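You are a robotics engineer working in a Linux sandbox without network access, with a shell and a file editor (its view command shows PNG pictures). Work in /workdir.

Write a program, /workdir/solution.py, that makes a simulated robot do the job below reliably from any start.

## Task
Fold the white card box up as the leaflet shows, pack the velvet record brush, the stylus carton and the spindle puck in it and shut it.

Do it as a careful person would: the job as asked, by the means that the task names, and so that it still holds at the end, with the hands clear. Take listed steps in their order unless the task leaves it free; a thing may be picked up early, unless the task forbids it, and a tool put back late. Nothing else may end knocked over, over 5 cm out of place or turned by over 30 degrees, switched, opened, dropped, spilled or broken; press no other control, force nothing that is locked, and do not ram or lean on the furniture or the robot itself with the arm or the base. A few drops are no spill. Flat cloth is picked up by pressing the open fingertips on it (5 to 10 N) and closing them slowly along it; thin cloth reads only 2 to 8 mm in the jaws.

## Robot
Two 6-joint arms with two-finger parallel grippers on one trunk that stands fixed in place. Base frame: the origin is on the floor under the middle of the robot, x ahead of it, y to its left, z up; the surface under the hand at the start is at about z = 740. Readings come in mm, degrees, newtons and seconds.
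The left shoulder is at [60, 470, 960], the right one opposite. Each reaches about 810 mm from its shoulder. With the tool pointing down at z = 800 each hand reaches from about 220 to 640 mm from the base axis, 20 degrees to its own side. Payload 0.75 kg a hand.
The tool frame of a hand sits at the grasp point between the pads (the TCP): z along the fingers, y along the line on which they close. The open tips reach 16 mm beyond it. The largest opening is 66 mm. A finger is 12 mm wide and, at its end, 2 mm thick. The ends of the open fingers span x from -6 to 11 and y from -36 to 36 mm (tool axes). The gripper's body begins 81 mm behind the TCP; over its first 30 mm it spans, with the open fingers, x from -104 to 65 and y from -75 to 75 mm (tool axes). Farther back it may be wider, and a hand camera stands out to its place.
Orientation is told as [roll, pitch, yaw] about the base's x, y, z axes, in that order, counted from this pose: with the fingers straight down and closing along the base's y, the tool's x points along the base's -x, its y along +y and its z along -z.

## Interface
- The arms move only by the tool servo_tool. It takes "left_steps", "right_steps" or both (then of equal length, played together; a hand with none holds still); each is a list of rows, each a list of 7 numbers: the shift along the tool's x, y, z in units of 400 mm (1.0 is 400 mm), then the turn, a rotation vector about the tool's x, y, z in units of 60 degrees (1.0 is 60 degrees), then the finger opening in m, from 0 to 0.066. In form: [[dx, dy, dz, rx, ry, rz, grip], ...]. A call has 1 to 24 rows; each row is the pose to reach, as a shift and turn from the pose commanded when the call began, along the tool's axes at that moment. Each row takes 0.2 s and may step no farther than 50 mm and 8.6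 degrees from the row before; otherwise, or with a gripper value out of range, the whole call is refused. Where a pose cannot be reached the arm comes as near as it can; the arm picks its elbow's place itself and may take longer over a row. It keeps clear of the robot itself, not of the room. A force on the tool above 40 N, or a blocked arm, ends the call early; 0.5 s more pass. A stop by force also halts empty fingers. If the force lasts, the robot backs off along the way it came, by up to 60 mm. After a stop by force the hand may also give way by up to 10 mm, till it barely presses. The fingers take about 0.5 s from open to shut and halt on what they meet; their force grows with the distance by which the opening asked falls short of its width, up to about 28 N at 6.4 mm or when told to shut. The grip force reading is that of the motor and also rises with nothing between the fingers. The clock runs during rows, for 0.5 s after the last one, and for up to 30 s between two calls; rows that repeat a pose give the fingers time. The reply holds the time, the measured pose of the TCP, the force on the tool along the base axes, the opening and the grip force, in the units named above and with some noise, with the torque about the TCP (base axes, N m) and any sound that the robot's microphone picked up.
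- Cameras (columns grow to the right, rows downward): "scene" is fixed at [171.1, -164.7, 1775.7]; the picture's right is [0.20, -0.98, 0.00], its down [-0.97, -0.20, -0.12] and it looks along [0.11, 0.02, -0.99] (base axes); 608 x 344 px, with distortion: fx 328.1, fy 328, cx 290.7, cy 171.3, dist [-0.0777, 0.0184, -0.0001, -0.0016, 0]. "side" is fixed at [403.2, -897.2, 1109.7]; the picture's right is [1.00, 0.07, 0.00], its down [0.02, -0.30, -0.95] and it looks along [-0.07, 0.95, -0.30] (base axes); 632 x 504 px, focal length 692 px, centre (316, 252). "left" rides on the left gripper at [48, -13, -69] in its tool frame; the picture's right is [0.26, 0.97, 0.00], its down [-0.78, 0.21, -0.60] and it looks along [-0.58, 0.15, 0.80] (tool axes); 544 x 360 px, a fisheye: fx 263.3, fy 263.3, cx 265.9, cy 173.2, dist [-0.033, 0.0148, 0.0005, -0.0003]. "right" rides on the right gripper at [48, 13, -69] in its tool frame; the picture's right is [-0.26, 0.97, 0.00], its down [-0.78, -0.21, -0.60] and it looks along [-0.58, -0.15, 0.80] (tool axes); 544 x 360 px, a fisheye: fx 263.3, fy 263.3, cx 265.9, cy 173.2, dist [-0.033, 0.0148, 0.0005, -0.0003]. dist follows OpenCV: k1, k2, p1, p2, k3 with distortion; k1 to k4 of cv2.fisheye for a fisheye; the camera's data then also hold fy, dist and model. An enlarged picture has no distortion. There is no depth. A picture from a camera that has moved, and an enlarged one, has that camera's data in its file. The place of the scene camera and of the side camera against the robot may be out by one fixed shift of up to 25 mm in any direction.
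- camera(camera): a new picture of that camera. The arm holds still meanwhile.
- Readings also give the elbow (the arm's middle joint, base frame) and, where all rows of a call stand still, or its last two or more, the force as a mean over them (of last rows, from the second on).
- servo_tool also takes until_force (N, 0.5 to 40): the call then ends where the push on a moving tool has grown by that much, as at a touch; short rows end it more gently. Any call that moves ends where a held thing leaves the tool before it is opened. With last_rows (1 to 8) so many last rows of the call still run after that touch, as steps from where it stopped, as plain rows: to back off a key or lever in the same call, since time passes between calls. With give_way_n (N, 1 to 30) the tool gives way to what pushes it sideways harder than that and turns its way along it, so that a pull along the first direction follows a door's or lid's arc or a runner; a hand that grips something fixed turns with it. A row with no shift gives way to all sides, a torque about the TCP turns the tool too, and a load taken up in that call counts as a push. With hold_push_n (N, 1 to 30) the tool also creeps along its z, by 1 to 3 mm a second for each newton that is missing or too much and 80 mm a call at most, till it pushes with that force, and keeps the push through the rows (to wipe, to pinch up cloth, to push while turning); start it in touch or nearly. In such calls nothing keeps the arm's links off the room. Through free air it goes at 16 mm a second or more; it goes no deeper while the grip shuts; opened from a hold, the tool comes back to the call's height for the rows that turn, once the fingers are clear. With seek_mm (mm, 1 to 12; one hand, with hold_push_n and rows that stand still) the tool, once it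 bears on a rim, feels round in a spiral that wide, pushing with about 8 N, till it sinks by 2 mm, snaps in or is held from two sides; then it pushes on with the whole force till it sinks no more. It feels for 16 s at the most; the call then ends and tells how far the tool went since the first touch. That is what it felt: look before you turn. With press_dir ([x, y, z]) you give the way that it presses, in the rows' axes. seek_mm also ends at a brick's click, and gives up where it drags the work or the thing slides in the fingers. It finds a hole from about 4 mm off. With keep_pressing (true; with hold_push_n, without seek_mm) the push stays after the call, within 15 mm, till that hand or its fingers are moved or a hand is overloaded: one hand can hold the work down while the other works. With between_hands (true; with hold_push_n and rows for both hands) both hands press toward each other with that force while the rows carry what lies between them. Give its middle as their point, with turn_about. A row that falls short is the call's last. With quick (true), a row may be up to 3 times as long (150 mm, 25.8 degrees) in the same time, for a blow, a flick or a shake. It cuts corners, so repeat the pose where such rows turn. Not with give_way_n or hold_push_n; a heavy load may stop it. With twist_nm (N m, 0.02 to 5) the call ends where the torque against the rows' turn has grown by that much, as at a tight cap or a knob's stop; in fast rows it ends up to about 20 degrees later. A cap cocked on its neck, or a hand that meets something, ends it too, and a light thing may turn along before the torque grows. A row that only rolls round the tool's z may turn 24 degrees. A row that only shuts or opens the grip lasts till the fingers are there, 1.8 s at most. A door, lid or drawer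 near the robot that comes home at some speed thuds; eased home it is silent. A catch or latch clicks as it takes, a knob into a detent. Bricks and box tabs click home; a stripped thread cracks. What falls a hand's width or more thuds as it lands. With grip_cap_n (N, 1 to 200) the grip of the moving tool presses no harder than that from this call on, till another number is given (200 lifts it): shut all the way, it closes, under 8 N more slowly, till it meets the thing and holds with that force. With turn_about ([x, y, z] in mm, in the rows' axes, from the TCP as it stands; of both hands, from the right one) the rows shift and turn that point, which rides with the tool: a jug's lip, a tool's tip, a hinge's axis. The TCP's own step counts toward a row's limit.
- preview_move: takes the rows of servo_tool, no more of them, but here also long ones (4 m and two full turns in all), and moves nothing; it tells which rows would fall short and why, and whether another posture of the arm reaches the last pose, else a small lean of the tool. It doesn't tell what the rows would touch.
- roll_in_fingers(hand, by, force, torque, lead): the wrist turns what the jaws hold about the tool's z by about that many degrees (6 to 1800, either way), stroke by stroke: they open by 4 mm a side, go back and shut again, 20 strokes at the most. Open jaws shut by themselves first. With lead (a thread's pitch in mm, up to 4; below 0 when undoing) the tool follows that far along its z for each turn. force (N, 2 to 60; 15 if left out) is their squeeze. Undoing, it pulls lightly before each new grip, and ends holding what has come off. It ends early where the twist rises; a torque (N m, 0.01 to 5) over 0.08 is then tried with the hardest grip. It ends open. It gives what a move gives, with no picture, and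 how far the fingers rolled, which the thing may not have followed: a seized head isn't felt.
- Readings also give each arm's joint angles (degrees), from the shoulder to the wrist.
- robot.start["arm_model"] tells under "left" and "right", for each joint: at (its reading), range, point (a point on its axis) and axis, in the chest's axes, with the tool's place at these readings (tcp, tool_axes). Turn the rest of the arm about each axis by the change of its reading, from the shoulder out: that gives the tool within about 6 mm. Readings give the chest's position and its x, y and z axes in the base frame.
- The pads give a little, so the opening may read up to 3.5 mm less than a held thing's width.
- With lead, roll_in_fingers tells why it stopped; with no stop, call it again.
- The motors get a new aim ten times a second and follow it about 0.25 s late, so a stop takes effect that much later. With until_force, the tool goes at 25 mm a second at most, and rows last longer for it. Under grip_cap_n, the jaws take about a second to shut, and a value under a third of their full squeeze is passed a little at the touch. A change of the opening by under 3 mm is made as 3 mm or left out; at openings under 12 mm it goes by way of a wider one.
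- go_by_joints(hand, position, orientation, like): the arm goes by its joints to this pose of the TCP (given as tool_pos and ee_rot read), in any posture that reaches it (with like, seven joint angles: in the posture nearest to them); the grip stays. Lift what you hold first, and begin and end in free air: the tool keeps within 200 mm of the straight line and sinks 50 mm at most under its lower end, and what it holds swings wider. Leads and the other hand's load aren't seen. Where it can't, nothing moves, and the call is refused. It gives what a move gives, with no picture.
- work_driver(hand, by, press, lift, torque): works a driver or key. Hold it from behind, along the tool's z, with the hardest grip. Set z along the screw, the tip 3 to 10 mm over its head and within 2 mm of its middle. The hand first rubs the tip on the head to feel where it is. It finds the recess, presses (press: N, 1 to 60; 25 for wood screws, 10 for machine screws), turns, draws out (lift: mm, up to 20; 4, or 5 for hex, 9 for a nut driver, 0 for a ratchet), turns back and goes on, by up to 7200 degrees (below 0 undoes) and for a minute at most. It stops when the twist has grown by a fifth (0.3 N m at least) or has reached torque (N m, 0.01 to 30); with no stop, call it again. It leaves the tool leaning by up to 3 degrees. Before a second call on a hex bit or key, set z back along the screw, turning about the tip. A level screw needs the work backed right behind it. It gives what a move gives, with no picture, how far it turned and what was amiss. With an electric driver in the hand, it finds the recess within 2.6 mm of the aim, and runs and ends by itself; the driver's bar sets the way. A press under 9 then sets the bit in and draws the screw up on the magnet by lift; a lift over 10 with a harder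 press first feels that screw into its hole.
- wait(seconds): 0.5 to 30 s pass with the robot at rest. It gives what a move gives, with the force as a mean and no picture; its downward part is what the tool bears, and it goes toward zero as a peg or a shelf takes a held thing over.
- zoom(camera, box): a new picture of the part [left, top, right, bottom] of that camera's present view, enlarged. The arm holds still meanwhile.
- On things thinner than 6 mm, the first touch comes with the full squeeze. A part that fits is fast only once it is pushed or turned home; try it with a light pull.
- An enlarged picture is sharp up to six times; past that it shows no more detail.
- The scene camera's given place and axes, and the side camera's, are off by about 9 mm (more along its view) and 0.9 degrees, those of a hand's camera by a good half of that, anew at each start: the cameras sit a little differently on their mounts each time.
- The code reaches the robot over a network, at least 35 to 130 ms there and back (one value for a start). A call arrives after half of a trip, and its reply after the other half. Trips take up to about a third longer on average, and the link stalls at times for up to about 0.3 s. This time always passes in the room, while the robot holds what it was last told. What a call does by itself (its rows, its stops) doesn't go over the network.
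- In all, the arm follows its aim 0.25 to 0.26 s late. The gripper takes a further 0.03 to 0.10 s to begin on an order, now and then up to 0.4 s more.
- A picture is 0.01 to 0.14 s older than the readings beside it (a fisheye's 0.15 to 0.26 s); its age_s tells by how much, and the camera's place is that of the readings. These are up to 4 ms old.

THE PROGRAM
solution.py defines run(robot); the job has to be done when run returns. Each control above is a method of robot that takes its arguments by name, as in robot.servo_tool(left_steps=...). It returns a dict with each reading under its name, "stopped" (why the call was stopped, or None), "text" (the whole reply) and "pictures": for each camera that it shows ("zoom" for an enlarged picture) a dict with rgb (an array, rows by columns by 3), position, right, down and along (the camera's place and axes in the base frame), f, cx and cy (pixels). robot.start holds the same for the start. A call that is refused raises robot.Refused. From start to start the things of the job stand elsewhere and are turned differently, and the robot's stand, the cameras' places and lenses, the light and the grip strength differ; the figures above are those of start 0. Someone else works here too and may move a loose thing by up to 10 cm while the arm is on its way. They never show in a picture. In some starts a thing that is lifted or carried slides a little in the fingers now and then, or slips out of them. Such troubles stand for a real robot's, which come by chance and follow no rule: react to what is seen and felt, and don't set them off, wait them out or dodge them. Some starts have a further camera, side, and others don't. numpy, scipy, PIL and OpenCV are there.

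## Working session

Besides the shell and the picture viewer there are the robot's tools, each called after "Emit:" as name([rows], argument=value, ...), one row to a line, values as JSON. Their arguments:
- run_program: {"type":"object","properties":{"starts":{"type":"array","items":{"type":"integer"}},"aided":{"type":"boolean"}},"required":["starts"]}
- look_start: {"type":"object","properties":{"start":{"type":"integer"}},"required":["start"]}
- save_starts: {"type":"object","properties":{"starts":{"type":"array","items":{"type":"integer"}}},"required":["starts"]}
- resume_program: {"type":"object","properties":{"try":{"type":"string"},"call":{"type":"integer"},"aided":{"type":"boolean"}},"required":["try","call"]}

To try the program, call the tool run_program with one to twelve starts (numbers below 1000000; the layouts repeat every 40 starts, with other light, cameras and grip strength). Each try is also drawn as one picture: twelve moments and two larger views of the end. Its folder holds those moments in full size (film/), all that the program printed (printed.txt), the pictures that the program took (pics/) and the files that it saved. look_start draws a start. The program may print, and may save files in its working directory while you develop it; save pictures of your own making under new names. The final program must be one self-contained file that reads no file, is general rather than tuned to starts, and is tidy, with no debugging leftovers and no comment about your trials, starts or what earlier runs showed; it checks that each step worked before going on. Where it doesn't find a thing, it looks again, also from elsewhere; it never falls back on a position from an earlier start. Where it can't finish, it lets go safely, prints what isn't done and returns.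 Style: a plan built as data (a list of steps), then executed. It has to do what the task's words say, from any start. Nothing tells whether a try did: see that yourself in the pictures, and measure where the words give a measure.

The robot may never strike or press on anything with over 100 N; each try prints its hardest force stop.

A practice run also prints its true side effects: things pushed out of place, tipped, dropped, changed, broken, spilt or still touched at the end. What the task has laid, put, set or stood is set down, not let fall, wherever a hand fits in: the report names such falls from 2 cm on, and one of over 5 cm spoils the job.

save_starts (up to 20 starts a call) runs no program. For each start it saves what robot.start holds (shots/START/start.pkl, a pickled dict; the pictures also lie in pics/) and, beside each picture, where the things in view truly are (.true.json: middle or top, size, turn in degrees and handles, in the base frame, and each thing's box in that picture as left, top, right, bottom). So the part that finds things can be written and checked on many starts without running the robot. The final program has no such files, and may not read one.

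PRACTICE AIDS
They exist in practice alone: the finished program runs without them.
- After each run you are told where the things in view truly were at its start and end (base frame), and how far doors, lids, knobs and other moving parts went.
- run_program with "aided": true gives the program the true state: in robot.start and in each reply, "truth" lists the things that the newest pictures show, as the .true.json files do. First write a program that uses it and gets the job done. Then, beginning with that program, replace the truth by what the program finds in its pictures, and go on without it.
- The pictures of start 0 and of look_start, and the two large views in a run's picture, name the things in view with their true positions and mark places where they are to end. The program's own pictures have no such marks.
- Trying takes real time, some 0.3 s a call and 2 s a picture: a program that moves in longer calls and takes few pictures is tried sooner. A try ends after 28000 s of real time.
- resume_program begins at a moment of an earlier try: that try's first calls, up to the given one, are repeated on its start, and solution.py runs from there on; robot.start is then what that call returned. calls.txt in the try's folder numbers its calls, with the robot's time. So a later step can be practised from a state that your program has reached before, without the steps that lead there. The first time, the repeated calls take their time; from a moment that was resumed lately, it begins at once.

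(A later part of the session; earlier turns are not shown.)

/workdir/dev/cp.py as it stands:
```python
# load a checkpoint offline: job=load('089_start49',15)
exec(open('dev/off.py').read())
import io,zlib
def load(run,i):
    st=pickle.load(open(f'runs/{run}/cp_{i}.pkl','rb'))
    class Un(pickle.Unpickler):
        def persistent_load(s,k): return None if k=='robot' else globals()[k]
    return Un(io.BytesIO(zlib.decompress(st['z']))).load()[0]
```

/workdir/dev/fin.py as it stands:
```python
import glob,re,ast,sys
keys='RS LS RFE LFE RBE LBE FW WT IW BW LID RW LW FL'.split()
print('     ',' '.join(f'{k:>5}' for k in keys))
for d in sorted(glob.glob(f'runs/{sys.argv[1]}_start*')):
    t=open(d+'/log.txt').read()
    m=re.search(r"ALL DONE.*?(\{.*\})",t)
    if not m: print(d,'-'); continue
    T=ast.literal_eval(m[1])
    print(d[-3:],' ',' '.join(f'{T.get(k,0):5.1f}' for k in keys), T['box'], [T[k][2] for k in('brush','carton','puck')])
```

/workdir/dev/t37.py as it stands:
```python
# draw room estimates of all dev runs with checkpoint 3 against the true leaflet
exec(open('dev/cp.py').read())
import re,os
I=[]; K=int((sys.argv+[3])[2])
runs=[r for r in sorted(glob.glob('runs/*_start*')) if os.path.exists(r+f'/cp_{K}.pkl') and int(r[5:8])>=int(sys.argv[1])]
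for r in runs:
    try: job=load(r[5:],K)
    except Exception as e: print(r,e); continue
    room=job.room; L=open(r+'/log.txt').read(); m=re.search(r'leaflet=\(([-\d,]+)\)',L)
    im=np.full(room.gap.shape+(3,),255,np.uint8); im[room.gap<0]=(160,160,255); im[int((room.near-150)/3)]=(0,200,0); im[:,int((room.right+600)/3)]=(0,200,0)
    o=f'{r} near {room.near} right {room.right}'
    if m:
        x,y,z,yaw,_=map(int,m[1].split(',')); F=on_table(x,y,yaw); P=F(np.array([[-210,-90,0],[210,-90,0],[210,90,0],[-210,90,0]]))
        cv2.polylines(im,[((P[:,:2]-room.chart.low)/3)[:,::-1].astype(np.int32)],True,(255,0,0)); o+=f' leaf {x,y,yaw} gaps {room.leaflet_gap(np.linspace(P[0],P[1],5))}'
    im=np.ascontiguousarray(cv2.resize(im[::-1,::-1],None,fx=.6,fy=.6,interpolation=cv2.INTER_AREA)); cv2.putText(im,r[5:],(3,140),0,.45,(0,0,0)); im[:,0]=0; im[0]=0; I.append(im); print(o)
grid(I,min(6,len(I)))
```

Emit:
run_program(starts=[70,150,209,229,270,289,329,449,350,239], aided=true)

```text
start 70: the program ran to its end; ended at 2003 s after 871 calls; force stops 1, the hardest at 40 N; side effects: none; picture: runs/111_start70/film.png
truly, at the start (base frame, mm): white card box middle [272.0, 195.0, 741.0], turned 27.0 degrees; velvet record brush middle [351.0, -126.0, 750.0], turned -92.0 degrees; white card box inside top [271.0, 196.0, 743.0], turned 27.0 degrees; stylus carton middle [261.0, -62.0, 749.0], turned 174.0 degrees; spindle puck middle [356.0, -41.0, 748.0], turned 85.0 degrees; white card box right side middle [372.0, 247.0, 741.0], turned to -0.0 degrees (shut 90.0, open 0.0); white card box right front ear middle [421.0, 151.0, 741.0], turned to -0.0 degrees (shut 90.0, open 0.0); white card box right back ear middle [322.0, 342.0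, 741.0], turned to 0.0 degrees (shut 90.0, open 0.0); white card box front wall middle [321.0, 99.0, 741.0], turned to -0.0 degrees (shut 90.0, open 0.0); box leaflet middle [624.0, 148.0, 873.0], turned -99.0 degrees; white card box back wall middle [222.0, 291.0, 741.0], turned to -0.0 degrees (shut 90.0, open 0.0); white card box wall top middle [335.0, 72.0, 741.0], turned to -0.0 degrees (shut 90.0, open 0.0); white card box inner wall middle [349.0, 46.0, 741.0], turned to -0.0 degrees (shut 90.0, open 0.0); white card box left front ear middle [221.0, 47.0, 741.0], turned to -0.0 degrees (shut 90.0, open 0.0); white card box right lid wing middle [264.0, 432.0, 741.0], turned to 0.0 degrees (shut 90.0, open 0.0); white card box left side middle [171.0, 143.0, 741.0], turned to 0.0 degrees (shut 90.0, open 0.0)
truly, at the end (base frame, mm): white card box middle [411.0, -1.0, 741.0], turned -2.0 degrees; velvet record brush middle [393.0, 13.0, 753.0], turned 178.0 degrees; white card box inside top [411.0, 0.0, 743.0], turned -2.0 degrees; stylus carton middle [380.0, -39.0, 752.0], turned -91.0 degrees; spindle puck middle [438.0, -40.0, 751.0], turned -14.0 degrees; patching spool middle [296.0, -690.0, 767.0], turned -90.0 degrees; notions tin middle [426.0, -670.0, 757.0], turned -90.0 degrees; white card box wall top middle [409.0, -80.0, 794.0], turned to 91.1 degrees (shut 90.0, open 0.0); white card box front wall middle [408.0, -83.0, 768.0], turned to 89.5 degrees (shut 90.0, open 0.0); white card box left front ear middle [351.0, -78.0, 768.0], turned to 89.6 degrees (shut 90.0, open 0.0); white card box inner wall middle [409.0, -76.0, 768.0], turned to 88.2 degrees (shut 90.0, open 0.0); white card box back wall middle [414.0, 81.0, 768.0], turned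 to 87.6 degrees (shut 90.0, open 0.0); white card box lid flap middle [409.0, -72.0, 772.0], turned to 87.3 degrees (shut 90.0, open 0.0); white card box right front ear middle [466.0, -82.0, 768.0], turned to 89.6 degrees (shut 90.0, open 0.0); box leaflet middle [633.0, 150.0, 873.0], turned -97.0 degrees
truly, parts that move: white card box right side turns from 90 (shut) to 0 (open) degrees: -0 at the start, -0 to 151.7 on the way, 90 at the end; white card box right front ear turns from 90 (shut) to 0 (open) degrees: -0 at the start, -47.9 to 158.5 on the way, 89.6 at the end; white card box right back ear turns from 90 (shut) to 0 (open) degrees: 0 at the start, -47.8 to 167.9 on the way, 89.5 at the end; white card box front wall turns from 90 (shut) to 0 (open) degrees: -0 at the start, -0.1 to 90.5 on the way, 89.5 at the end; white card box back wall turns from 90 (shut) to 0 (open) degrees: -0 at the start, -0.1 to 90.5 on the way, 87.6 at the end; white card box wall top turns from 90 (shut) to 0 (open) degrees: -0 at the start, -0.2 to 97.7 on the way, 91.1 at the end; white card box inner wall turns from 90 (shut) to 0 (open) degrees: -0 at the start, -0 to 110.5 on the way, 88.2 at the end; white card box left front ear turns from 90 (shut) to 0 (open) degrees: -0 at the start, -49 to 158.2 on the way, 89.6 at the end

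start 150: the program ran to its end; ended at 2096 s after 921 calls; force stops 0; side effects: none; picture: runs/111_start150/film.png
truly, at the start (base frame, mm): white card box middle [272.0, 195.0, 741.0], turned 27.0 degrees; velvet record brush middle [351.0, -126.0, 750.0], turned -92.0 degrees; white card box inside top [271.0, 196.0, 743.0], turned 27.0 degrees; stylus carton middle [261.0, -62.0, 749.0], turned 174.0 degrees; spindle puck middle [356.0, -41.0, 748.0], turned 85.0 degrees; white card box inner wall middle [349.0, 46.0, 741.0], turned to -0.0 degrees (shut 90.0, open 0.0); white card box left front ear middle [221.0, 47.0, 741.0], turned to -0.0 degrees (shut 90.0, open 0.0); white card box wall top middle [335.0, 72.0, 741.0], turned to -0.0 degrees (shut 90.0, open 0.0); white card box front wall middle [321.0, 99.0, 741.0], turned to -0.0 degrees (shut 90.0, open 0.0); white card box left side middle [171.0, 143.0, 741.0], turned to 0.0 degrees (shut 90.0, open 0.0); white card box right side middle [372.0, 247.0, 741.0], turned to -0.0 degrees (shut 90.0, open 0.0); white card box right front ear middle [421.0, 151.0, 741.0], turned to -0.0 degrees (shut 90.0, open 0.0); white card box back wall middle [222.0, 291.0, 741.0], turned to -0.0 degrees (shut 90.0, open 0.0); white card box right back ear middle [322.0, 342.0, 741.0], turned to 0.0 degrees (shut 90.0, open 0.0); box leaflet middle [624.0, 148.0, 873.0], turned -99.0 degrees; white card box lid middle [174.0, 382.0, 741.0], turned to -0.0 degrees (shut 90.0, open 0.0)
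truly, at the end (base frame, mm): white card box middle [413.0, -1.0, 741.0], turned 2.0 degrees; velvet record brush middle [413.0, 13.0, 753.0], turned -178.0 degrees; white card box inside top [413.0, 0.0, 743.0], turned 2.0 degrees; stylus carton middle [382.0, -36.0, 752.0], turned 92.0 degrees; spindle puck middle [442.0, -42.0, 751.0], turned -5.0 degrees; patching spool middle [296.0, -690.0, 767.0], turned -90.0 degrees; notions tin middle [426.0, -670.0, 757.0], turned -90.0 degrees; white card box wall top middle [416.0, -80.0, 795.0], turned to 89.9 degrees (shut 90.0, open 0.0); white card box left front ear middle [358.0, -82.0, 768.0], turned to 89.6 degrees (shut 90.0, open 0.0); white card box front wall middle [416.0, -83.0, 768.0], turned to 89.5 degrees (shut 90.0, open 0.0); white card box back wall middle [410.0, 81.0, 768.0], turned to 87.7 degrees (shut 90.0, open 0.0); white card box inner wall middle [415.0, -76.0, 768.0], turned to 89.3 degrees (shut 90.0, open 0.0); white card box lid flap middle [415.0, -72.0, 770.0], turned to 86.6 degrees (shut 90.0, open 0.0); white card box right front ear middle [473.0, -78.0, 768.0], turned to 89.6 degrees (shut 90.0, open 0.0); box leaflet middle [636.0, 151.0, 873.0], turned -96.0 degrees; white card box right back ear middle [467.0, 79.0, 768.0], turned to 89.5 degrees (shut 90.0, open 0.0)
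truly, parts that move: white card box inner wall turns from 90 (shut) to 0 (open) degrees: -0 at the start, -0 to 111 on the way, 89.3 at the end; white card box left front ear turns from 90 (shut) to 0 (open) degrees: -0 at the start, -52 to 158.6 on the way, 89.6 at the end; white card box wall top turns from 90 (shut) to 0 (open) degrees: -0 at the start, -0.3 to 97.1 on the way, 89.9 at the end; white card box front wall turns from 90 (shut) to 0 (open) degrees: -0 at the start, -0.1 to 90.5 on the way, 89.5 at the end; white card box left side turns from 90 (shut) to 0 (open) degrees: 0 at the start, 0 to 152.8 on the way, 90 at the end; white card box right side turns from 90 (shut) to 0 (open) degrees: -0 at the start, -0 to 151.9 on the way, 90 at the end; white card box right front ear turns from 90 (shut) to 0 (open) degrees: -0 at the start, -48.9 to 158.1 on the way, 89.6 at the end; white card box back wall turns from 90 (shut) to 0 (open) degrees: -0 at the start, -0.1 to 90.6 on the way, 87.7 at the end

start 209: the program ran to its end; ended at 1762 s after 743 calls; force stops 0; side effects: none; picture: runs/111_start209/film.png
truly, at the start (base frame, mm): white card box middle [270.0, 11.0, 741.0], turned -1.0 degrees; velvet record brush middle [241.0, -269.0, 750.0], turned 113.0 degrees; white card box inside top [270.0, 13.0, 743.0], turned -1.0 degrees; stylus carton middle [418.0, -182.0, 749.0], turned -77.0 degrees; spindle puck middle [356.0, -360.0, 748.0], turned -156.0 degrees; white card box right side middle [383.0, 10.0, 741.0], turned to -0.0 degrees (shut 90.0, open 0.0); white card box right back ear middle [384.0, 117.0, 741.0], turned to 0.0 degrees (shut 90.0, open 0.0); white card box right front ear middle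 [381.0, -98.0, 741.0], turned to -0.0 degrees (shut 90.0, open 0.0); white card box back wall middle [271.0, 120.0, 741.0], turned to -0.0 degrees (shut 90.0, open 0.0); white card box front wall middle [268.0, -97.0, 741.0], turned to -0.0 degrees (shut 90.0, open 0.0); white card box wall top middle [268.0, -127.0, 741.0], turned to -0.0 degrees (shut 90.0, open 0.0); white card box inner wall middle [267.0, -156.0, 741.0], turned to -0.0 degrees (shut 90.0, open 0.0); white card box left side middle [156.0, 13.0, 741.0], turned to -0.0 degrees (shut 90.0, open 0.0); white card box right lid wing middle [375.0, 225.0, 741.0], turned to 0.0 degrees (shut 90.0, open 0.0); white card box lid middle [272.0, 223.0, 741.0], turned to 0.0 degrees (shut 90.0, open 0.0); white card box left back ear middle [158.0, 120.0, 741.0], turned to 0.0 degrees (shut 90.0, open 0.0)
truly, at the end (base frame, mm): white card box middle [407.0, -11.0, 741.0], turned -2.0 degrees; velvet record brush middle [390.0, 2.0, 753.0], turned 178.0 degrees; white card box inside top [407.0, -9.0, 743.0], turned -2.0 degrees; stylus carton middle [392.0, -52.0, 752.0], turned 88.0 degrees; spindle puck middle [451.0, -39.0, 751.0], turned -22.0 degrees; white card box wall top middle [404.0, -90.0, 795.0], turned to 89.8 degrees (shut 90.0, open 0.0); white card box front wall middle [404.0, -93.0, 768.0], turned to 89.5 degrees (shut 90.0, open 0.0); white card box inner wall middle [404.0, -86.0, 768.0], turned to 89.5 degrees (shut 90.0, open 0.0); white card box lid flap middle [405.0, -81.0, 774.0], turned to 87.8 degrees (shut 90.0, open 0.0); white card box right front ear middle [461.0, -92.0, 768.0], turned to 89.6 degrees (shut 90.0, open 0.0); white card box back wall middle [410.0,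 72.0, 768.0], turned to 87.6 degrees (shut 90.0, open 0.0)
truly, parts that move: white card box right side turns from 90 (shut) to 0 (open) degrees: -0 at the start, -0 to 157.4 on the way, 90 at the end; white card box right back ear turns from 90 (shut) to 0 (open) degrees: 0 at the start, -68.6 to 167.2 on the way, 89.5 at the end; white card box right front ear turns from 90 (shut) to 0 (open) degrees: -0 at the start, -68.7 to 159 on the way, 89.6 at the end; white card box back wall turns from 90 (shut) to 0 (open) degrees: -0 at the start, -0.1 to 90.5 on the way, 87.6 at the end; white card box front wall turns from 90 (shut) to 0 (open) degrees: -0 at the start, -0.1 to 90.5 on the way, 89.5 at the end; white card box wall top turns from 90 (shut) to 0 (open) degrees: -0 at the start, -0.2 to 97.3 on the way, 89.8 at the end; white card box inner wall turns from 90 (shut) to 0 (open) degrees: -0 at the start, -0 to 110 on the way, 89.5 at the end; white card box left side turns from 90 (shut) to 0 (open) degrees: -0 at the start, -0 to 150.2 on the way, 90 at the end

start 229: the program ran to its end; ended at 1811 s after 760 calls; force stops 0; side effects: none; picture: runs/111_start229/film.png
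truly, at the start (base frame, mm): white card box middle [283.0, 120.0, 741.0], turned 31.0 degrees; velvet record brush middle [570.0, -174.0, 750.0], turned 24.0 degrees; white card box inside top [283.0, 122.0, 743.0], turned 31.0 degrees; stylus carton middle [525.0, 2.0, 749.0], turned -111.0 degrees; spindle puck middle [261.0, -122.0, 748.0], turned -180.0 degrees; white card box inner wall middle [370.0, -23.0, 741.0], turned to -0.0 degrees (shut 90.0, open 0.0); white card box wall top middle [355.0, 2.0, 741.0], turned to -0.0 degrees (shut 90.0, open 0.0); white card box left front ear middle [242.0, -30.0, 741.0], turned to -0.0 degrees (shut 90.0, open 0.0); white card box right side middle [380.0, 179.0, 741.0], turned to -0.0 degrees (shut 90.0, open 0.0); white card box front wall middle [339.0, 28.0, 741.0], turned to -0.0 degrees (shut 90.0, open 0.0); white card box right front ear middle [436.0, 86.0, 741.0], turned to -0.0 degrees (shut 90.0, open 0.0); white card box back wall middle [228.0, 213.0, 741.0], turned to -0.0 degrees (shut 90.0, open 0.0); white card box right back ear middle [325.0, 271.0, 741.0], turned to 0.0 degrees (shut 90.0, open 0.0); white card box left side middle [186.0, 62.0, 741.0], turned to 0.0 degrees (shut 90.0, open 0.0); white card box lid middle [175.0, 301.0, 741.0], turned to -0.0 degrees (shut 90.0, open 0.0); white card box right lid wing middle [261.0, 357.0, 741.0], turned to 0.0 degrees (shut 90.0, open 0.0)
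truly, at the end (base frame, mm): white card box middle [405.0, -3.0, 741.0], turned -1.0 degrees; white card box inside top [405.0, -1.0, 743.0], turned -1.0 degrees; stylus carton middle [374.0, -37.0, 752.0], turned 89.0 degrees; spindle puck middle [434.0, -32.0, 751.0], turned 89.0 degrees; box leaflet middle [631.0, 271.0, 873.0], turned -93.0 degrees; patching spool middle [296.0, -740.0, 767.0], turned -90.0 degrees; notions tin middle [426.0, -720.0, 757.0], turned -90.0 degrees; white card box wall top middle [404.0, -81.0, 795.0], turned to 90.2 degrees (shut 90.0, open 0.0); white card box left front ear middle [347.0, -81.0, 767.0], turned to 89.6 degrees (shut 90.0, open 0.0); white card box front wall middle [404.0, -85.0, 768.0], turned to 89.5 degrees (shut 90.0, open 0.0); white card box back wall middle [406.0, 80.0, 768.0], turned to 87.6 degrees (shut 90.0, open 0.0); white card box inner wall middle [404.0, -77.0, 768.0], turned to 89.0 degrees (shut 90.0, open 0.0); white card box lid flap middle [404.0, -73.0, 772.0], turned to 87.3 degrees (shut 90.0, open 0.0); white card box right front ear middle [461.0, -82.0, 768.0], turned to 89.6 degrees (shut 90.0, open 0.0); white card box right back ear middle [463.0, 75.0, 768.0], turned to 89.5 degrees (shut 90.0, open 0.0)
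truly, parts that move: white card box inner wall turns from 90 (shut) to 0 (open) degrees: -0 at the start, -0 to 109.7 on the way, 89 at the end; white card box wall top turns from 90 (shut) to 0 (open) degrees: -0 at the start, -0.1 to 98 on the way, 90.2 at the end; white card box left front ear turns from 90 (shut) to 0 (open) degrees: -0 at the start, -78.9 to 156.8 on the way, 89.6 at the end; white card box right side turns from 90 (shut) to 0 (open) degrees: -0 at the start, -0 to 157.5 on the way, 90 at the end; white card box front wall turns from 90 (shut) to 0 (open) degrees: -0 at the start, -0.1 to 90.5 on the way, 89.5 at the end; white card box right front ear turns from 90 (shut) to 0 (open) degrees: -0 at the start, -69 to 159.7 on the way, 89.6 at the end; white card box back wall turns from 90 (shut) to 0 (open) degrees: -0 at the start, -0.1 to 90.6 on the way, 87.6 at the end; white card box right back ear turns from 90 (shut) to 0 (open) degrees: 0 at the start, -68.9 to 167.3 on the way, 89.5 at the end

start 270: the program ran to its end; ended at 1911 s after 851 calls; force stops 0; side effects: none; picture: runs/111_start270/film.png
truly, at the start (base frame, mm): white card box middle [272.0, 195.0, 741.0], turned 27.0 degrees; velvet record brush middle [351.0, -126.0, 750.0], turned -92.0 degrees; white card box inside top [271.0, 196.0, 743.0], turned 27.0 degrees; stylus carton middle [261.0, -62.0, 749.0], turned 174.0 degrees; spindle puck middle [356.0, -41.0, 748.0], turned 85.0 degrees; white card box inner wall middle [349.0, 46.0, 741.0], turned to -0.0 degrees (shut 90.0, open 0.0); white card box wall top middle [335.0, 72.0, 741.0], turned to -0.0 degrees (shut 90.0, open 0.0); white card box left front ear middle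 [221.0, 47.0, 741.0], turned to -0.0 degrees (shut 90.0, open 0.0); white card box front wall middle [321.0, 99.0, 741.0], turned to -0.0 degrees (shut 90.0, open 0.0); white card box right side middle [372.0, 247.0, 741.0], turned to -0.0 degrees (shut 90.0, open 0.0); white card box right front ear middle [421.0, 151.0, 741.0], turned to -0.0 degrees (shut 90.0, open 0.0); white card box right back ear middle [322.0, 342.0, 741.0], turned to 0.0 degrees (shut 90.0, open 0.0); box leaflet middle [624.0, 148.0, 873.0], turned -99.0 degrees; white card box back wall middle [222.0, 291.0, 741.0], turned to -0.0 degrees (shut 90.0, open 0.0); white card box left side middle [171.0, 143.0, 741.0], turned to 0.0 degrees (shut 90.0, open 0.0); white card box right lid wing middle [264.0, 432.0, 741.0], turned to 0.0 degrees (shut 90.0, open 0.0)
truly, at the end (base frame, mm): white card box middle [408.0, -13.0, 741.0], turned -2.0 degrees; velvet record brush middle [408.0, 3.0, 753.0], turned 178.0 degrees; white card box inside top [408.0, -11.0, 743.0], turned -2.0 degrees; stylus carton middle [375.0, -49.0, 752.0], turned -92.0 degrees; spindle puck middle [435.0, -51.0, 751.0], turned -11.0 degrees; patching spool middle [296.0, -690.0, 767.0], turned -90.0 degrees; notions tin middle [426.0, -670.0, 757.0], turned -90.0 degrees; white card box wall top middle [406.0, -91.0, 794.0], turned to 90.7 degrees (shut 90.0, open 0.0); white card box left front ear middle [349.0, -89.0, 768.0], turned to 89.6 degrees (shut 90.0, open 0.0); white card box front wall middle [406.0, -95.0, 768.0], turned to 89.5 degrees (shut 90.0, open 0.0); white card box lid flap middle [406.0, -83.0, 776.0], turned to 88.5 degrees (shut 90.0, open 0.0); white card box inner wall middle [406.0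, -88.0, 768.0], turned to 88.5 degrees (shut 90.0, open 0.0); white card box right front ear middle [463.0, -93.0, 768.0], turned to 89.6 degrees (shut 90.0, open 0.0); white card box back wall middle [411.0, 70.0, 768.0], turned to 87.5 degrees (shut 90.0, open 0.0); box leaflet middle [632.0, 150.0, 873.0], turned -97.0 degrees
truly, parts that move: white card box inner wall turns from 90 (shut) to 0 (open) degrees: -0 at the start, -0 to 109.7 on the way, 88.5 at the end; white card box wall top turns from 90 (shut) to 0 (open) degrees: -0 at the start, -0.1 to 97.5 on the way, 90.7 at the end; white card box left front ear turns from 90 (shut) to 0 (open) degrees: -0 at the start, -65.6 to 158.2 on the way, 89.6 at the end; white card box front wall turns from 90 (shut) to 0 (open) degrees: -0 at the start, -0.1 to 90.5 on the way, 89.5 at the end; white card box right side turns from 90 (shut) to 0 (open) degrees: -0 at the start, -0 to 158.7 on the way, 90.1 at the end; white card box right front ear turns from 90 (shut) to 0 (open) degrees: -0 at the start, -71.6 to 159.1 on the way, 89.6 at the end; white card box right back ear turns from 90 (shut) to 0 (open) degrees: 0 at the start, -71.6 to 168.3 on the way, 89.5 at the end; white card box back wall turns from 90 (shut) to 0 (open) degrees: -0 at the start, -0.1 to 90.5 on the way, 87.5 at the end

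start 289: the program ran to its end; ended at 1600 s after 692 calls; force stops 0; side effects: none; picture: runs/111_start289/film.png
truly, at the start (base frame, mm): white card box middle [270.0, 11.0, 741.0], turned -1.0 degrees; velvet record brush middle [241.0, -269.0, 750.0], turned 113.0 degrees; white card box inside top [270.0, 13.0, 743.0], turned -1.0 degrees; stylus carton middle [418.0, -182.0, 749.0], turned -77.0 degrees; spindle puck middle [356.0, -360.0, 748.0], turned -156.0 degrees; white card box right side middle [383.0, 10.0, 741.0], turned to -0.0 degrees (shut 90.0, open 0.0); white card box front wall middle [268.0, -97.0, 741.0], turned to -0.0 degrees (shut 90.0, open 0.0); white card box back wall middle [271.0, 120.0, 741.0], turned to -0.0 degrees (shut 90.0, open 0.0); white card box wall top middle [268.0, -127.0, 741.0], turned to -0.0 degrees (shut 90.0, open 0.0); white card box right front ear middle [381.0, -98.0, 741.0], turned to -0.0 degrees (shut 90.0, open 0.0); white card box left side middle [156.0, 13.0, 741.0], turned to -0.0 degrees (shut 90.0, open 0.0); white card box right back ear middle [384.0, 117.0, 741.0], turned to 0.0 degrees (shut 90.0, open 0.0); white card box inner wall middle [267.0, -156.0, 741.0], turned to -0.0 degrees (shut 90.0, open 0.0); white card box left front ear middle [155.0, -95.0, 741.0], turned to -0.0 degrees (shut 90.0, open 0.0); white card box left back ear middle [158.0, 120.0, 741.0], turned to 0.0 degrees (shut 90.0, open 0.0); white card box lid middle [272.0, 223.0, 741.0], turned to 0.0 degrees (shut 90.0, open 0.0)
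truly, at the end (base frame, mm): white card box middle [403.0, -5.0, 741.0], turned -1.0 degrees; velvet record brush middle [382.0, 13.0, 753.0], turned 179.0 degrees; white card box inside top [403.0, -3.0, 743.0], turned -1.0 degrees; stylus carton middle [369.0, -38.0, 752.0], turned -91.0 degrees; spindle puck middle [429.0, -42.0, 751.0], turned 113.0 degrees; white card box wall top middle [401.0, -83.0, 795.0], turned to 90.1 degrees (shut 90.0, open 0.0); white card box front wall middle [401.0, -86.0, 768.0], turned to 89.5 degrees (shut 90.0, open 0.0); white card box back wall middle [405.0, 78.0, 768.0], turned to 87.6 degrees (shut 90.0, open 0.0); white card box inner wall middle [401.0, -79.0, 768.0], turned to 89.1 degrees (shut 90.0, open 0.0); white card box lid flap middle [401.0, -75.0, 772.0], turned to 87.1 degrees (shut 90.0, open 0.0); white card box right front ear middle [458.0, -84.0, 768.0], turned to 89.6 degrees (shut 90.0, open 0.0)
truly, parts that move: white card box right side turns from 90 (shut) to 0 (open) degrees: -0 at the start, -0 to 157.4 on the way, 90 at the end; white card box front wall turns from 90 (shut) to 0 (open) degrees: -0 at the start, -0.1 to 90.5 on the way, 89.5 at the end; white card box back wall turns from 90 (shut) to 0 (open) degrees: -0 at the start, -0.1 to 90.5 on the way, 87.6 at the end; white card box wall top turns from 90 (shut) to 0 (open) degrees: -0 at the start, -0.2 to 97.4 on the way, 90.1 at the end; white card box right front ear turns from 90 (shut) to 0 (open) degrees: -0 at the start, -68.7 to 157.7 on the way, 89.6 at the end; white card box left side turns from 90 (shut) to 0 (open) degrees: -0 at the start, -0 to 153.4 on the way, 90 at the end; white card box right back ear turns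 from 90 (shut) to 0 (open) degrees: 0 at the start, -68.7 to 166.8 on the way, 89.5 at the end; white card box inner wall turns from 90 (shut) to 0 (open) degrees: -0 at the start, -0 to 109.4 on the way, 89.1 at the end

start 329: the program ran to its end; ended at 1679 s after 718 calls; force stops 0; side effects: none; picture: runs/111_start329/film.png
truly, at the start (base frame, mm): white card box middle [270.0, 11.0, 741.0], turned -1.0 degrees; velvet record brush middle [241.0, -269.0, 750.0], turned 113.0 degrees; white card box inside top [270.0, 13.0, 743.0], turned -1.0 degrees; stylus carton middle [418.0, -183.0, 749.0], turned -77.0 degrees; spindle puck middle [356.0, -360.0, 748.0], turned -156.0 degrees; white card box right side middle [383.0, 10.0, 741.0], turned to -0.0 degrees (shut 90.0, open 0.0); white card box front wall middle [268.0, -97.0, 741.0], turned to -0.0 degrees (shut 90.0, open 0.0); white card box wall top middle [268.0, -127.0, 741.0], turned to -0.0 degrees (shut 90.0, open 0.0); white card box back wall middle [271.0, 119.0, 741.0], turned to -0.0 degrees (shut 90.0, open 0.0); white card box right front ear middle [381.0, -98.0, 741.0], turned to -0.0 degrees (shut 90.0, open 0.0); white card box left side middle [156.0, 13.0, 741.0], turned to -0.0 degrees (shut 90.0, open 0.0); white card box inner wall middle [267.0, -156.0, 741.0], turned to -0.0 degrees (shut 90.0, open 0.0); white card box right back ear middle [384.0, 117.0, 741.0], turned to 0.0 degrees (shut 90.0, open 0.0); white card box left front ear middle [155.0, -95.0, 741.0], turned to -0.0 degrees (shut 90.0, open 0.0); white card box left back ear middle [158.0, 120.0, 741.0], turned to 0.0 degrees (shut 90.0, open 0.0); white card box lid middle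 [272.0, 222.0, 741.0], turned to 0.0 degrees (shut 90.0, open 0.0)
truly, at the end (base frame, mm): white card box middle [404.0, -9.0, 741.0], turned -2.0 degrees; velvet record brush middle [396.0, 5.0, 753.0], turned 177.0 degrees; white card box inside top [404.0, -7.0, 743.0], turned -2.0 degrees; stylus carton middle [370.0, -42.0, 752.0], turned -92.0 degrees; spindle puck middle [430.0, -46.0, 751.0], turned 113.0 degrees; white card box wall top middle [401.0, -87.0, 795.0], turned to 90.2 degrees (shut 90.0, open 0.0); white card box front wall middle [401.0, -91.0, 768.0], turned to 89.5 degrees (shut 90.0, open 0.0); white card box inner wall middle [401.0, -83.0, 768.0], turned to 89.0 degrees (shut 90.0, open 0.0); white card box lid flap middle [401.0, -79.0, 772.0], turned to 87.3 degrees (shut 90.0, open 0.0); white card box back wall middle [406.0, 74.0, 768.0], turned to 87.6 degrees (shut 90.0, open 0.0); white card box right front ear middle [458.0, -89.0, 768.0], turned to 89.6 degrees (shut 90.0, open 0.0)
truly, parts that move: white card box right side turns from 90 (shut) to 0 (open) degrees: -0 at the start, -0 to 155.7 on the way, 90.1 at the end; white card box front wall turns from 90 (shut) to 0 (open) degrees: -0 at the start, -0.1 to 90.5 on the way, 89.5 at the end; white card box wall top turns from 90 (shut) to 0 (open) degrees: -0 at the start, -0.1 to 97.3 on the way, 90.2 at the end; white card box back wall turns from 90 (shut) to 0 (open) degrees: -0 at the start, -0.1 to 90.5 on the way, 87.6 at the end; white card box right front ear turns from 90 (shut) to 0 (open) degrees: -0 at the start, -63.8 to 157.8 on the way, 89.6 at the end; white card box left side turns from 90 (shut) to 0 (open) degrees: -0 at the start, -0 to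 159 on the way, 90.2 at the end; white card box inner wall turns from 90 (shut) to 0 (open) degrees: -0 at the start, -0 to 110.6 on the way, 89 at the end; white card box right back ear turns from 90 (shut) to 0 (open) degrees: 0 at the start, -63.8 to 168.6 on the way, 89.5 at the end

start 449: the program ran to its end; ended at 1713 s after 712 calls; force stops 0; side effects: none; picture: runs/111_start449/film.png
truly, at the start (base frame, mm): white card box middle [270.0, 11.0, 741.0], turned -1.0 degrees; velvet record brush middle [241.0, -269.0, 750.0], turned 113.0 degrees; white card box inside top [270.0, 13.0, 743.0], turned -1.0 degrees; stylus carton middle [418.0, -183.0, 749.0], turned -77.0 degrees; spindle puck middle [356.0, -360.0, 748.0], turned -156.0 degrees; white card box front wall middle [268.0, -97.0, 741.0], turned to -0.0 degrees (shut 90.0, open 0.0); white card box right side middle [383.0, 10.0, 741.0], turned to -0.0 degrees (shut 90.0, open 0.0); white card box wall top middle [268.0, -127.0, 741.0], turned to -0.0 degrees (shut 90.0, open 0.0); white card box right front ear middle [381.0, -98.0, 741.0], turned to -0.0 degrees (shut 90.0, open 0.0); white card box back wall middle [271.0, 119.0, 741.0], turned to -0.0 degrees (shut 90.0, open 0.0); white card box left side middle [156.0, 13.0, 741.0], turned to -0.0 degrees (shut 90.0, open 0.0); white card box inner wall middle [267.0, -156.0, 741.0], turned to -0.0 degrees (shut 90.0, open 0.0); white card box right back ear middle [384.0, 117.0, 741.0], turned to 0.0 degrees (shut 90.0, open 0.0); white card box left front ear middle [155.0, -95.0, 741.0], turned to -0.0 degrees (shut 90.0, open 0.0); white card box left back ear middle [158.0, 120.0, 741.0], turned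 to 0.0 degrees (shut 90.0, open 0.0); white card box lid middle [272.0, 222.0, 741.0], turned to 0.0 degrees (shut 90.0, open 0.0)
truly, at the end (base frame, mm): white card box middle [409.0, -7.0, 741.0], turned -2.0 degrees; velvet record brush middle [385.0, 7.0, 753.0], turned 178.0 degrees; white card box inside top [409.0, -6.0, 743.0], turned -2.0 degrees; stylus carton middle [377.0, -38.0, 752.0], turned -92.0 degrees; spindle puck middle [436.0, -46.0, 751.0], turned 113.0 degrees; white card box wall top middle [407.0, -86.0, 795.0], turned to 89.5 degrees (shut 90.0, open 0.0); white card box front wall middle [406.0, -89.0, 768.0], turned to 89.5 degrees (shut 90.0, open 0.0); white card box left back ear middle [355.0, 73.0, 768.0], turned to 89.5 degrees (shut 90.0, open 0.0); white card box inner wall middle [407.0, -82.0, 768.0], turned to 89.7 degrees (shut 90.0, open 0.0); white card box back wall middle [412.0, 75.0, 768.0], turned to 87.7 degrees (shut 90.0, open 0.0); white card box lid flap middle [407.0, -77.0, 770.0], turned to 86.7 degrees (shut 90.0, open 0.0); white card box right front ear middle [464.0, -88.0, 768.0], turned to 89.6 degrees (shut 90.0, open 0.0)
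truly, parts that move: white card box front wall turns from 90 (shut) to 0 (open) degrees: -0 at the start, -0.1 to 90.5 on the way, 89.5 at the end; white card box right side turns from 90 (shut) to 0 (open) degrees: -0 at the start, -0 to 157.9 on the way, 90 at the end; white card box wall top turns from 90 (shut) to 0 (open) degrees: -0 at the start, -0.3 to 97.6 on the way, 89.5 at the end; white card box right front ear turns from 90 (shut) to 0 (open) degrees: -0 at the start, -70.3 to 160.6 on the way, 89.6 at the end; white card box back wall turns from 90 (shut) to 0 (open) degrees: -0 at the start, -0.1 to 90.5 on the way, 87.7 at the end; white card box left side turns from 90 (shut) to 0 (open) degrees: -0 at the start, -0 to 153 on the way, 90.2 at the end; white card box inner wall turns from 90 (shut) to 0 (open) degrees: -0 at the start, -0 to 109.8 on the way, 89.7 at the end; white card box right back ear turns from 90 (shut) to 0 (open) degrees: 0 at the start, -70.2 to 167.2 on the way, 89.5 at the end

start 350: the program ran to its end; ended at 1860 s after 841 calls; force stops 0; side effects: none; picture: runs/111_start350/film.png
truly, at the start (base frame, mm): white card box middle [272.0, 195.0, 741.0], turned 27.0 degrees; velvet record brush middle [351.0, -126.0, 750.0], turned -92.0 degrees; white card box inside top [271.0, 196.0, 743.0], turned 27.0 degrees; stylus carton middle [261.0, -62.0, 749.0], turned 174.0 degrees; spindle puck middle [356.0, -41.0, 748.0], turned 85.0 degrees; white card box inner wall middle [349.0, 46.0, 741.0], turned to -0.0 degrees (shut 90.0, open 0.0); white card box right side middle [372.0, 247.0, 741.0], turned to -0.0 degrees (shut 90.0, open 0.0); white card box wall top middle [335.0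, 72.0, 741.0], turned to -0.0 degrees (shut 90.0, open 0.0); white card box left front ear middle [221.0, 47.0, 741.0], turned to -0.0 degrees (shut 90.0, open 0.0); white card box right front ear middle [421.0, 151.0, 741.0], turned to -0.0 degrees (shut 90.0, open 0.0); white card box right back ear middle [322.0, 342.0, 741.0], turned to 0.0 degrees (shut 90.0, open 0.0); white card box front wall middle [321.0, 99.0, 741.0], turned to -0.0 degrees (shut 90.0, open 0.0); white card box back wall middle [222.0, 291.0, 741.0], turned to -0.0 degrees (shut 90.0, open 0.0); box leaflet middle [624.0, 148.0, 873.0], turned -99.0 degrees; white card box left side middle [171.0, 143.0, 741.0], turned to 0.0 degrees (shut 90.0, open 0.0); white card box right lid wing middle [264.0, 432.0, 741.0], turned to 0.0 degrees (shut 90.0, open 0.0)
truly, at the end (base frame, mm): white card box middle [412.0, -10.0, 741.0], turned 0.0 degrees; velvet record brush middle [405.0, 7.0, 753.0], turned -180.0 degrees; white card box inside top [412.0, -8.0, 743.0], turned 0.0 degrees; stylus carton middle [379.0, -45.0, 752.0], turned -89.0 degrees; spindle puck middle [438.0, -48.0, 751.0], turned -7.0 degrees; patching spool middle [296.0, -690.0, 767.0], turned -90.0 degrees; notions tin middle [426.0, -670.0, 757.0], turned -90.0 degrees; white card box wall top middle [412.0, -88.0, 795.0], turned to 90.1 degrees (shut 90.0, open 0.0); white card box left front ear middle [354.0, -88.0, 768.0], turned to 89.6 degrees (shut 90.0, open 0.0); white card box front wall middle [412.0, -91.0, 768.0], turned to 89.5 degrees (shut 90.0, open 0.0); white card box inner wall middle [412.0, -84.0, 768.0], turned to 89.2 degrees (shut 90.0, open 0.0); white card box lid flap middle [412.0,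 -80.0, 772.0], turned to 87.3 degrees (shut 90.0, open 0.0); white card box right front ear middle [469.0, -88.0, 768.0], turned to 89.6 degrees (shut 90.0, open 0.0); white card box back wall middle [412.0, 73.0, 768.0], turned to 87.6 degrees (shut 90.0, open 0.0); box leaflet middle [637.0, 150.0, 873.0], turned -96.0 degrees
truly, parts that move: white card box inner wall turns from 90 (shut) to 0 (open) degrees: -0 at the start, -0 to 110.1 on the way, 89.2 at the end; white card box right side turns from 90 (shut) to 0 (open) degrees: -0 at the start, -0 to 157.6 on the way, 90 at the end; white card box wall top turns from 90 (shut) to 0 (open) degrees: -0 at the start, -0.1 to 97.3 on the way, 90.1 at the end; white card box left front ear turns from 90 (shut) to 0 (open) degrees: -0 at the start, -67.2 to 159.6 on the way, 89.6 at the end; white card box right front ear turns from 90 (shut) to 0 (open) degrees: -0 at the start, -69.4 to 159.1 on the way, 89.6 at the end; white card box right back ear turns from 90 (shut) to 0 (open) degrees: 0 at the start, -69.4 to 169.6 on the way, 89.5 at the end; white card box front wall turns from 90 (shut) to 0 (open) degrees: -0 at the start, -0.1 to 90.5 on the way, 89.5 at the end; white card box back wall turns from 90 (shut) to 0 (open) degrees: -0 at the start, -1.6 to 90.6 on the way, 87.6 at the end

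start 239: the program ran to its end; ended at 1697 s after 707 calls; force stops 0; side effects: none; picture: runs/111_start239/film.png
truly, at the start (base frame, mm): white card box middle [406.0, 267.0, 741.0], turned -21.0 degrees; velvet record brush middle [525.0, -131.0, 750.0], turned 180.0 degrees; white card box inside top [407.0, 268.0, 743.0], turned -21.0 degrees; stylus carton middle [455.0, 16.0, 749.0], turned -39.0 degrees; spindle puck middle [331.0, -8.0, 748.0], turned -3.0 degrees; white card box left side middle [301.0, 307.0, 741.0], turned to -0.0 degrees (shut 90.0, open 0.0); white card box front wall middle [367.0, 166.0, 741.0], turned to -0.0 degrees (shut 90.0, open 0.0); white card box back wall middle [445.0, 368.0, 741.0], turned to -0.0 degrees (shut 90.0, open 0.0); white card box right side middle [512.0, 226.0, 741.0], turned to -0.0 degrees (shut 90.0, open 0.0); white card box wall top middle [356.0, 138.0, 741.0], turned to -0.0 degrees (shut 90.0, open 0.0); white card box left front ear middle [262.0, 207.0, 741.0], turned to -0.0 degrees (shut 90.0, open 0.0); white card box left back ear middle [340.0, 408.0, 741.0], turned to 0.0 degrees (shut 90.0, open 0.0); white card box right front ear middle [473.0, 125.0, 741.0], turned to -0.0 degrees (shut 90.0, open 0.0); white card box inner wall middle [346.0, 110.0, 741.0], turned to -0.0 degrees (shut 90.0, open 0.0); white card box right back ear middle [551.0, 326.0, 741.0], turned to 0.0 degrees (shut 90.0, open 0.0); white card box lid middle [483.0, 464.0, 741.0], turned to 0.0 degrees (shut 90.0, open 0.0)
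truly, at the end (base frame, mm): white card box middle [411.0, -15.0, 741.0], turned -2.0 degrees; velvet record brush middle [400.0, 2.0, 753.0], turned -1.0 degrees; white card box inside top [411.0, -14.0, 743.0], turned -2.0 degrees; stylus carton middle [380.0, -53.0, 752.0], turned 89.0 degrees; spindle puck middle [440.0, -54.0, 751.0], turned 86.0 degrees; patching spool middle [396.0, -740.0, 767.0], turned -90.0 degrees; white card box wall top middle [409.0, -94.0, 794.0], turned to 94.2 degrees (shut 90.0, open 0.0); white card box left front ear middle [352.0, -92.0, 768.0], turned to 89.6 degrees (shut 90.0, open 0.0); white card box front wall middle [409.0, -97.0, 768.0], turned to 89.5 degrees (shut 90.0, open 0.0); white card box inner wall middle [409.0, -90.0, 768.0], turned to 85.0 degrees (shut 90.0, open 0.0); white card box lid flap middle [409.0, -85.0, 774.0], turned to 87.7 degrees (shut 90.0, open 0.0); white card box left back ear middle [356.0, 65.0, 768.0], turned to 89.5 degrees (shut 90.0, open 0.0); notions tin middle [526.0, -720.0, 757.0], turned -90.0 degrees; white card box back wall middle [413.0, 67.0, 768.0], turned to 87.6 degrees (shut 90.0, open 0.0); white card box right front ear middle [466.0, -95.0, 768.0], turned to 89.6 degrees (shut 90.0, open 0.0)
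truly, parts that move: white card box left side turns from 90 (shut) to 0 (open) degrees: -0 at the start, -0 to 157.6 on the way, 90 at the end; white card box front wall turns from 90 (shut) to 0 (open) degrees: -0 at the start, -0.1 to 90.5 on the way, 89.5 at the end; white card box back wall turns from 90 (shut) to 0 (open) degrees: -0 at the start, -0.1 to 90.5 on the way, 87.6 at the end; white card box right side turns from 90 (shut) to 0 (open) degrees: -0 at the start, -0 to 157.2 on the way, 90 at the end; white card box wall top turns from 90 (shut) to 0 (open) degrees: -0 at the start, -0.1 to 97.9 on the way, 94.2 at the end; white card box left front ear turns from 90 (shut) to 0 (open) degrees: -0 at the start, -69.2 to 157.8 on the way, 89.6 at the end; white card box left back ear turns from 90 (shut) to 0 (open) degrees: 0 at the start, -69.2 to 166.8 on the way, 89.5 at the end; white card box right front ear turns from 90 (shut) to 0 (open) degrees: -0 at the start, -68.1 to 160.4 on the way, 89.6 at the end
```

```bash
cd /workdir; cat src/*.py > solution.py; for r in runs/111*; do echo "== $r $(grep -c . $r/calls.txt) $(grep -E '^#### (ALL|FAILED)|Traceback' $r/log.txt | cut -c1-20)"; grep -E '^While|^!! stopped' $r/log.txt | cut -c1-140; grep -o 'leaflet=([^)]*)' $r/log.txt | sed -n '1p;$p' | uniq | tr '\n' ' '; echo; done; python3 dev/fin.py 111
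```

```text
== runs/111_start150 921 #### ALL DONE  {'box
leaflet=(624,148,873,-99,0) leaflet=(636,151,873,-96,0) 
== runs/111_start209 743 #### ALL DONE  {'box
While trying to make room for folding: the fingers have missed the stylus carton
leaflet=(668,167,873,-81,0) 
== runs/111_start229 760 #### ALL DONE  {'box
!! stopped stopped in row 12 (left hand): the held thing left the tool; the commanded pose is now the measured one
While trying to pack the velvet record brush: the fingers have missed the velvet record brush
leaflet=(631,271,873,-93,0) 
== runs/111_start239 707 #### ALL DONE  {'box
leaflet=(796,233,873,-88,0) 
== runs/111_start270 851 #### ALL DONE  {'box
!! stopped stopped in row 12 (left hand): the held thing left the tool; the commanded pose is now the measured one
leaflet=(624,148,873,-99,0) leaflet=(632,150,873,-97,0) 
== runs/111_start289 692 #### ALL DONE  {'box
leaflet=(668,167,873,-81,0) 
== runs/111_start329 718 #### ALL DONE  {'box
leaflet=(668,167,873,-81,0) 
== runs/111_start350 841 #### ALL DONE  {'box
!! stopped stopped in row 15 (left hand): the held thing left the tool; the commanded pose is now the measured one
leaflet=(624,148,873,-99,0) leaflet=(637,150,873,-96,0) 
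== runs/111_start449 712 #### ALL DONE  {'box
!! stopped stopped in row 7 (left hand): the held thing left the tool; the commanded pose is now the measured one
leaflet=(668,167,873,-81,0) 
== runs/111_start70 871 #### ALL DONE  {'box
!! stopped stopped in row 1 (left hand): the force on the tool passed its limit at 40 N (the readings are from after the stop); the commande
!! stopped stopped in row 15 (left hand): the held thing left the tool; the commanded pose is now the measured one
leaflet=(624,148,873,-99,0) leaflet=(633,150,873,-97,0) 
         RS    LS   RFE   LFE   RBE   LBE    FW    WT    IW    BW   LID    RW    LW    FL
150    90.0  90.0  89.6  89.6  89.5  89.5  89.5  89.9  89.3  87.7  93.2  93.6  92.5  86.6 (413, -1, 741, 2, 0) [753, 752, 751]
209    90.0  90.0  89.6  89.6  89.5  89.5  89.5  89.8  89.5  87.6  91.8  94.5  93.4  87.8 (407, -11, 741, -2, 0) [753, 752, 751]
229    90.0  91.0  89.6  89.6  89.5  93.8  89.5  90.2  89.0  87.6  92.4  94.1  93.5  87.3 (405, -3, 741, -1, 0) [753, 752, 751]
239    90.0  90.0  89.6  89.6  89.5  89.5  89.5  94.2  85.0  87.6  91.9  93.3  93.9  87.7 (411, -15, 741, -2, 0) [753, 752, 751]
270    90.1  90.1  89.6  89.6  89.5  92.6  89.5  90.7  88.5  87.5  91.1  94.3  92.4  88.5 (408, -13, 741, -2, 0) [753, 752, 751]
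289    90.0  90.0  89.6  89.6  89.5  89.5  89.5  90.1  89.1  87.6  92.6  94.9  92.3  87.1 (403, -5, 741, -1, 0) [753, 752, 751]
329    90.1  90.2  89.6  89.6  89.5  89.5  89.5  90.2  89.0  87.6  92.4  95.3  93.1  87.3 (404, -9, 741, -2, 0) [753, 752, 751]
350    90.0  90.0  89.6  89.6  89.5  92.1  89.5  90.1  89.2  87.6  92.4  93.8  91.2  87.3 (412, -10, 741, 0, 0) [753, 752, 751]
449    90.0  90.2  89.6  89.6  89.5  89.5  89.5  89.5  89.7  87.7  93.1  93.5  92.8  86.7 (409, -7, 741, -2, 0) [753, 752, 751]
t70    90.0  90.0  89.6  89.6  89.5  89.5  89.5  91.1  88.2  87.6  92.4  97.1  91.3  87.3 (411, -1, 741, -2, 0) [753, 752, 751]
```

```bash
cd /workdir && cp -r src bak/src_111 && cat src/*.py > solution.py; for s in 70 150 270 350; do echo "== $s"; grep -E '^####|^> slide|leaflet=|^!! stopped.*force' runs/111_start$s/log.txt | sed -E 's/ e \[.*(leaflet=)/ \1/' | cut -c1-120 | awk '/^####/{h=$0;next} /^> slide/{s=$0;next} {if(NR>3){print h; print "   " s; print "   " $0}}'; done; python3 dev/t37.py 111
```

```text
== 70
#### 4 fold the right side call 166 t=452.1
   > slide [266.9 195.4  27. ] -> [344.  70.  -3.]
   !! stopped stopped in row 1 (left hand): the force on the tool passed its limit at 40 N (the readings are from after the
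#### 11 roll the front wall over the ears call 557 t=1272.9
   > slide [385.4   5.6   6.8] -> [412.   2.   6.]
     590 travel:1276<watch:1226 r [ -32.4 -267.1  149.7] leaflet=(633,150,873,-97,0)
== 150
#### 11 roll the front wall over the ears call 553 t=1267.2
   > slide [388.1   0.4   7.4] -> [420. -10.   9.]
     554 travel:1276<watch:1226 r [ -44.  -265.3  149.1] leaflet=(636,151,873,-96,0)
== 270
#### 11 roll the front wall over the ears call 531 t=1200.6
   > slide [390.    2.5   7.6] -> [412.   2.   6.]
     564 travel:1276<watch:1226 r [ -33.3 -267.7  149.6] leaflet=(632,150,873,-97,0)
== 350
#### 11 roll the front wall over the ears call 529 t=1156.5
   > slide [387.6   1.9   7.6] -> [420.  -6.   9.]
     530 travel:1276<watch:1226 r [ -44.7 -266.7  150.1] leaflet=(637,150,873,-96,0)
runs/111_start150 near 198.0 right -351.0 leaf (624, 148, -99) gaps [ -6.94 -11.94 -13.08 -12.25  -2.91]
runs/111_start209 near 210.0 right -375.0 leaf (668, 167, -81) gaps [-3.28 -6.45 -6.09 -4.5   7.16]
runs/111_start229 near 204.0 right -399.0 leaf (631, 271, -93) gaps [-3.04 -3.66 -4.12 -4.59 13.56]
runs/111_start239 near 228.0 right -390.0 leaf (796, 233, -88) gaps [-11.72  -5.14  -7.03  -0.38  18.12]
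runs/111_start270 near 204.0 right -351.0 leaf (624, 148, -99) gaps [ -6.94 -11.53 -10.12  -9.25   3.87]
runs/111_start289 near 222.0 right -447.0 leaf (668, 167, -81) gaps [-3.28 -4.69 -4.06 -4.5   7.16]
runs/111_start329 near 216.0 right -459.0 leaf (668, 167, -81) gaps [-4.16 -7.42 -6.09 -4.5   7.16]
runs/111_start350 near 195.0 right -357.0 leaf (624, 148, -99) gaps [ -6.94 -11.53 -11.09 -11.25   0.94]
runs/111_start449 near 207.0 right -504.0 leaf (668, 167, -81) gaps [-5.95 -7.69 -6.09 -7.2   4.47]
runs/111_start70 near 198.0 right -348.0 leaf (624, 148, -99) gaps [ -6.94 -10.94 -10.12  -9.25   3.87]
```

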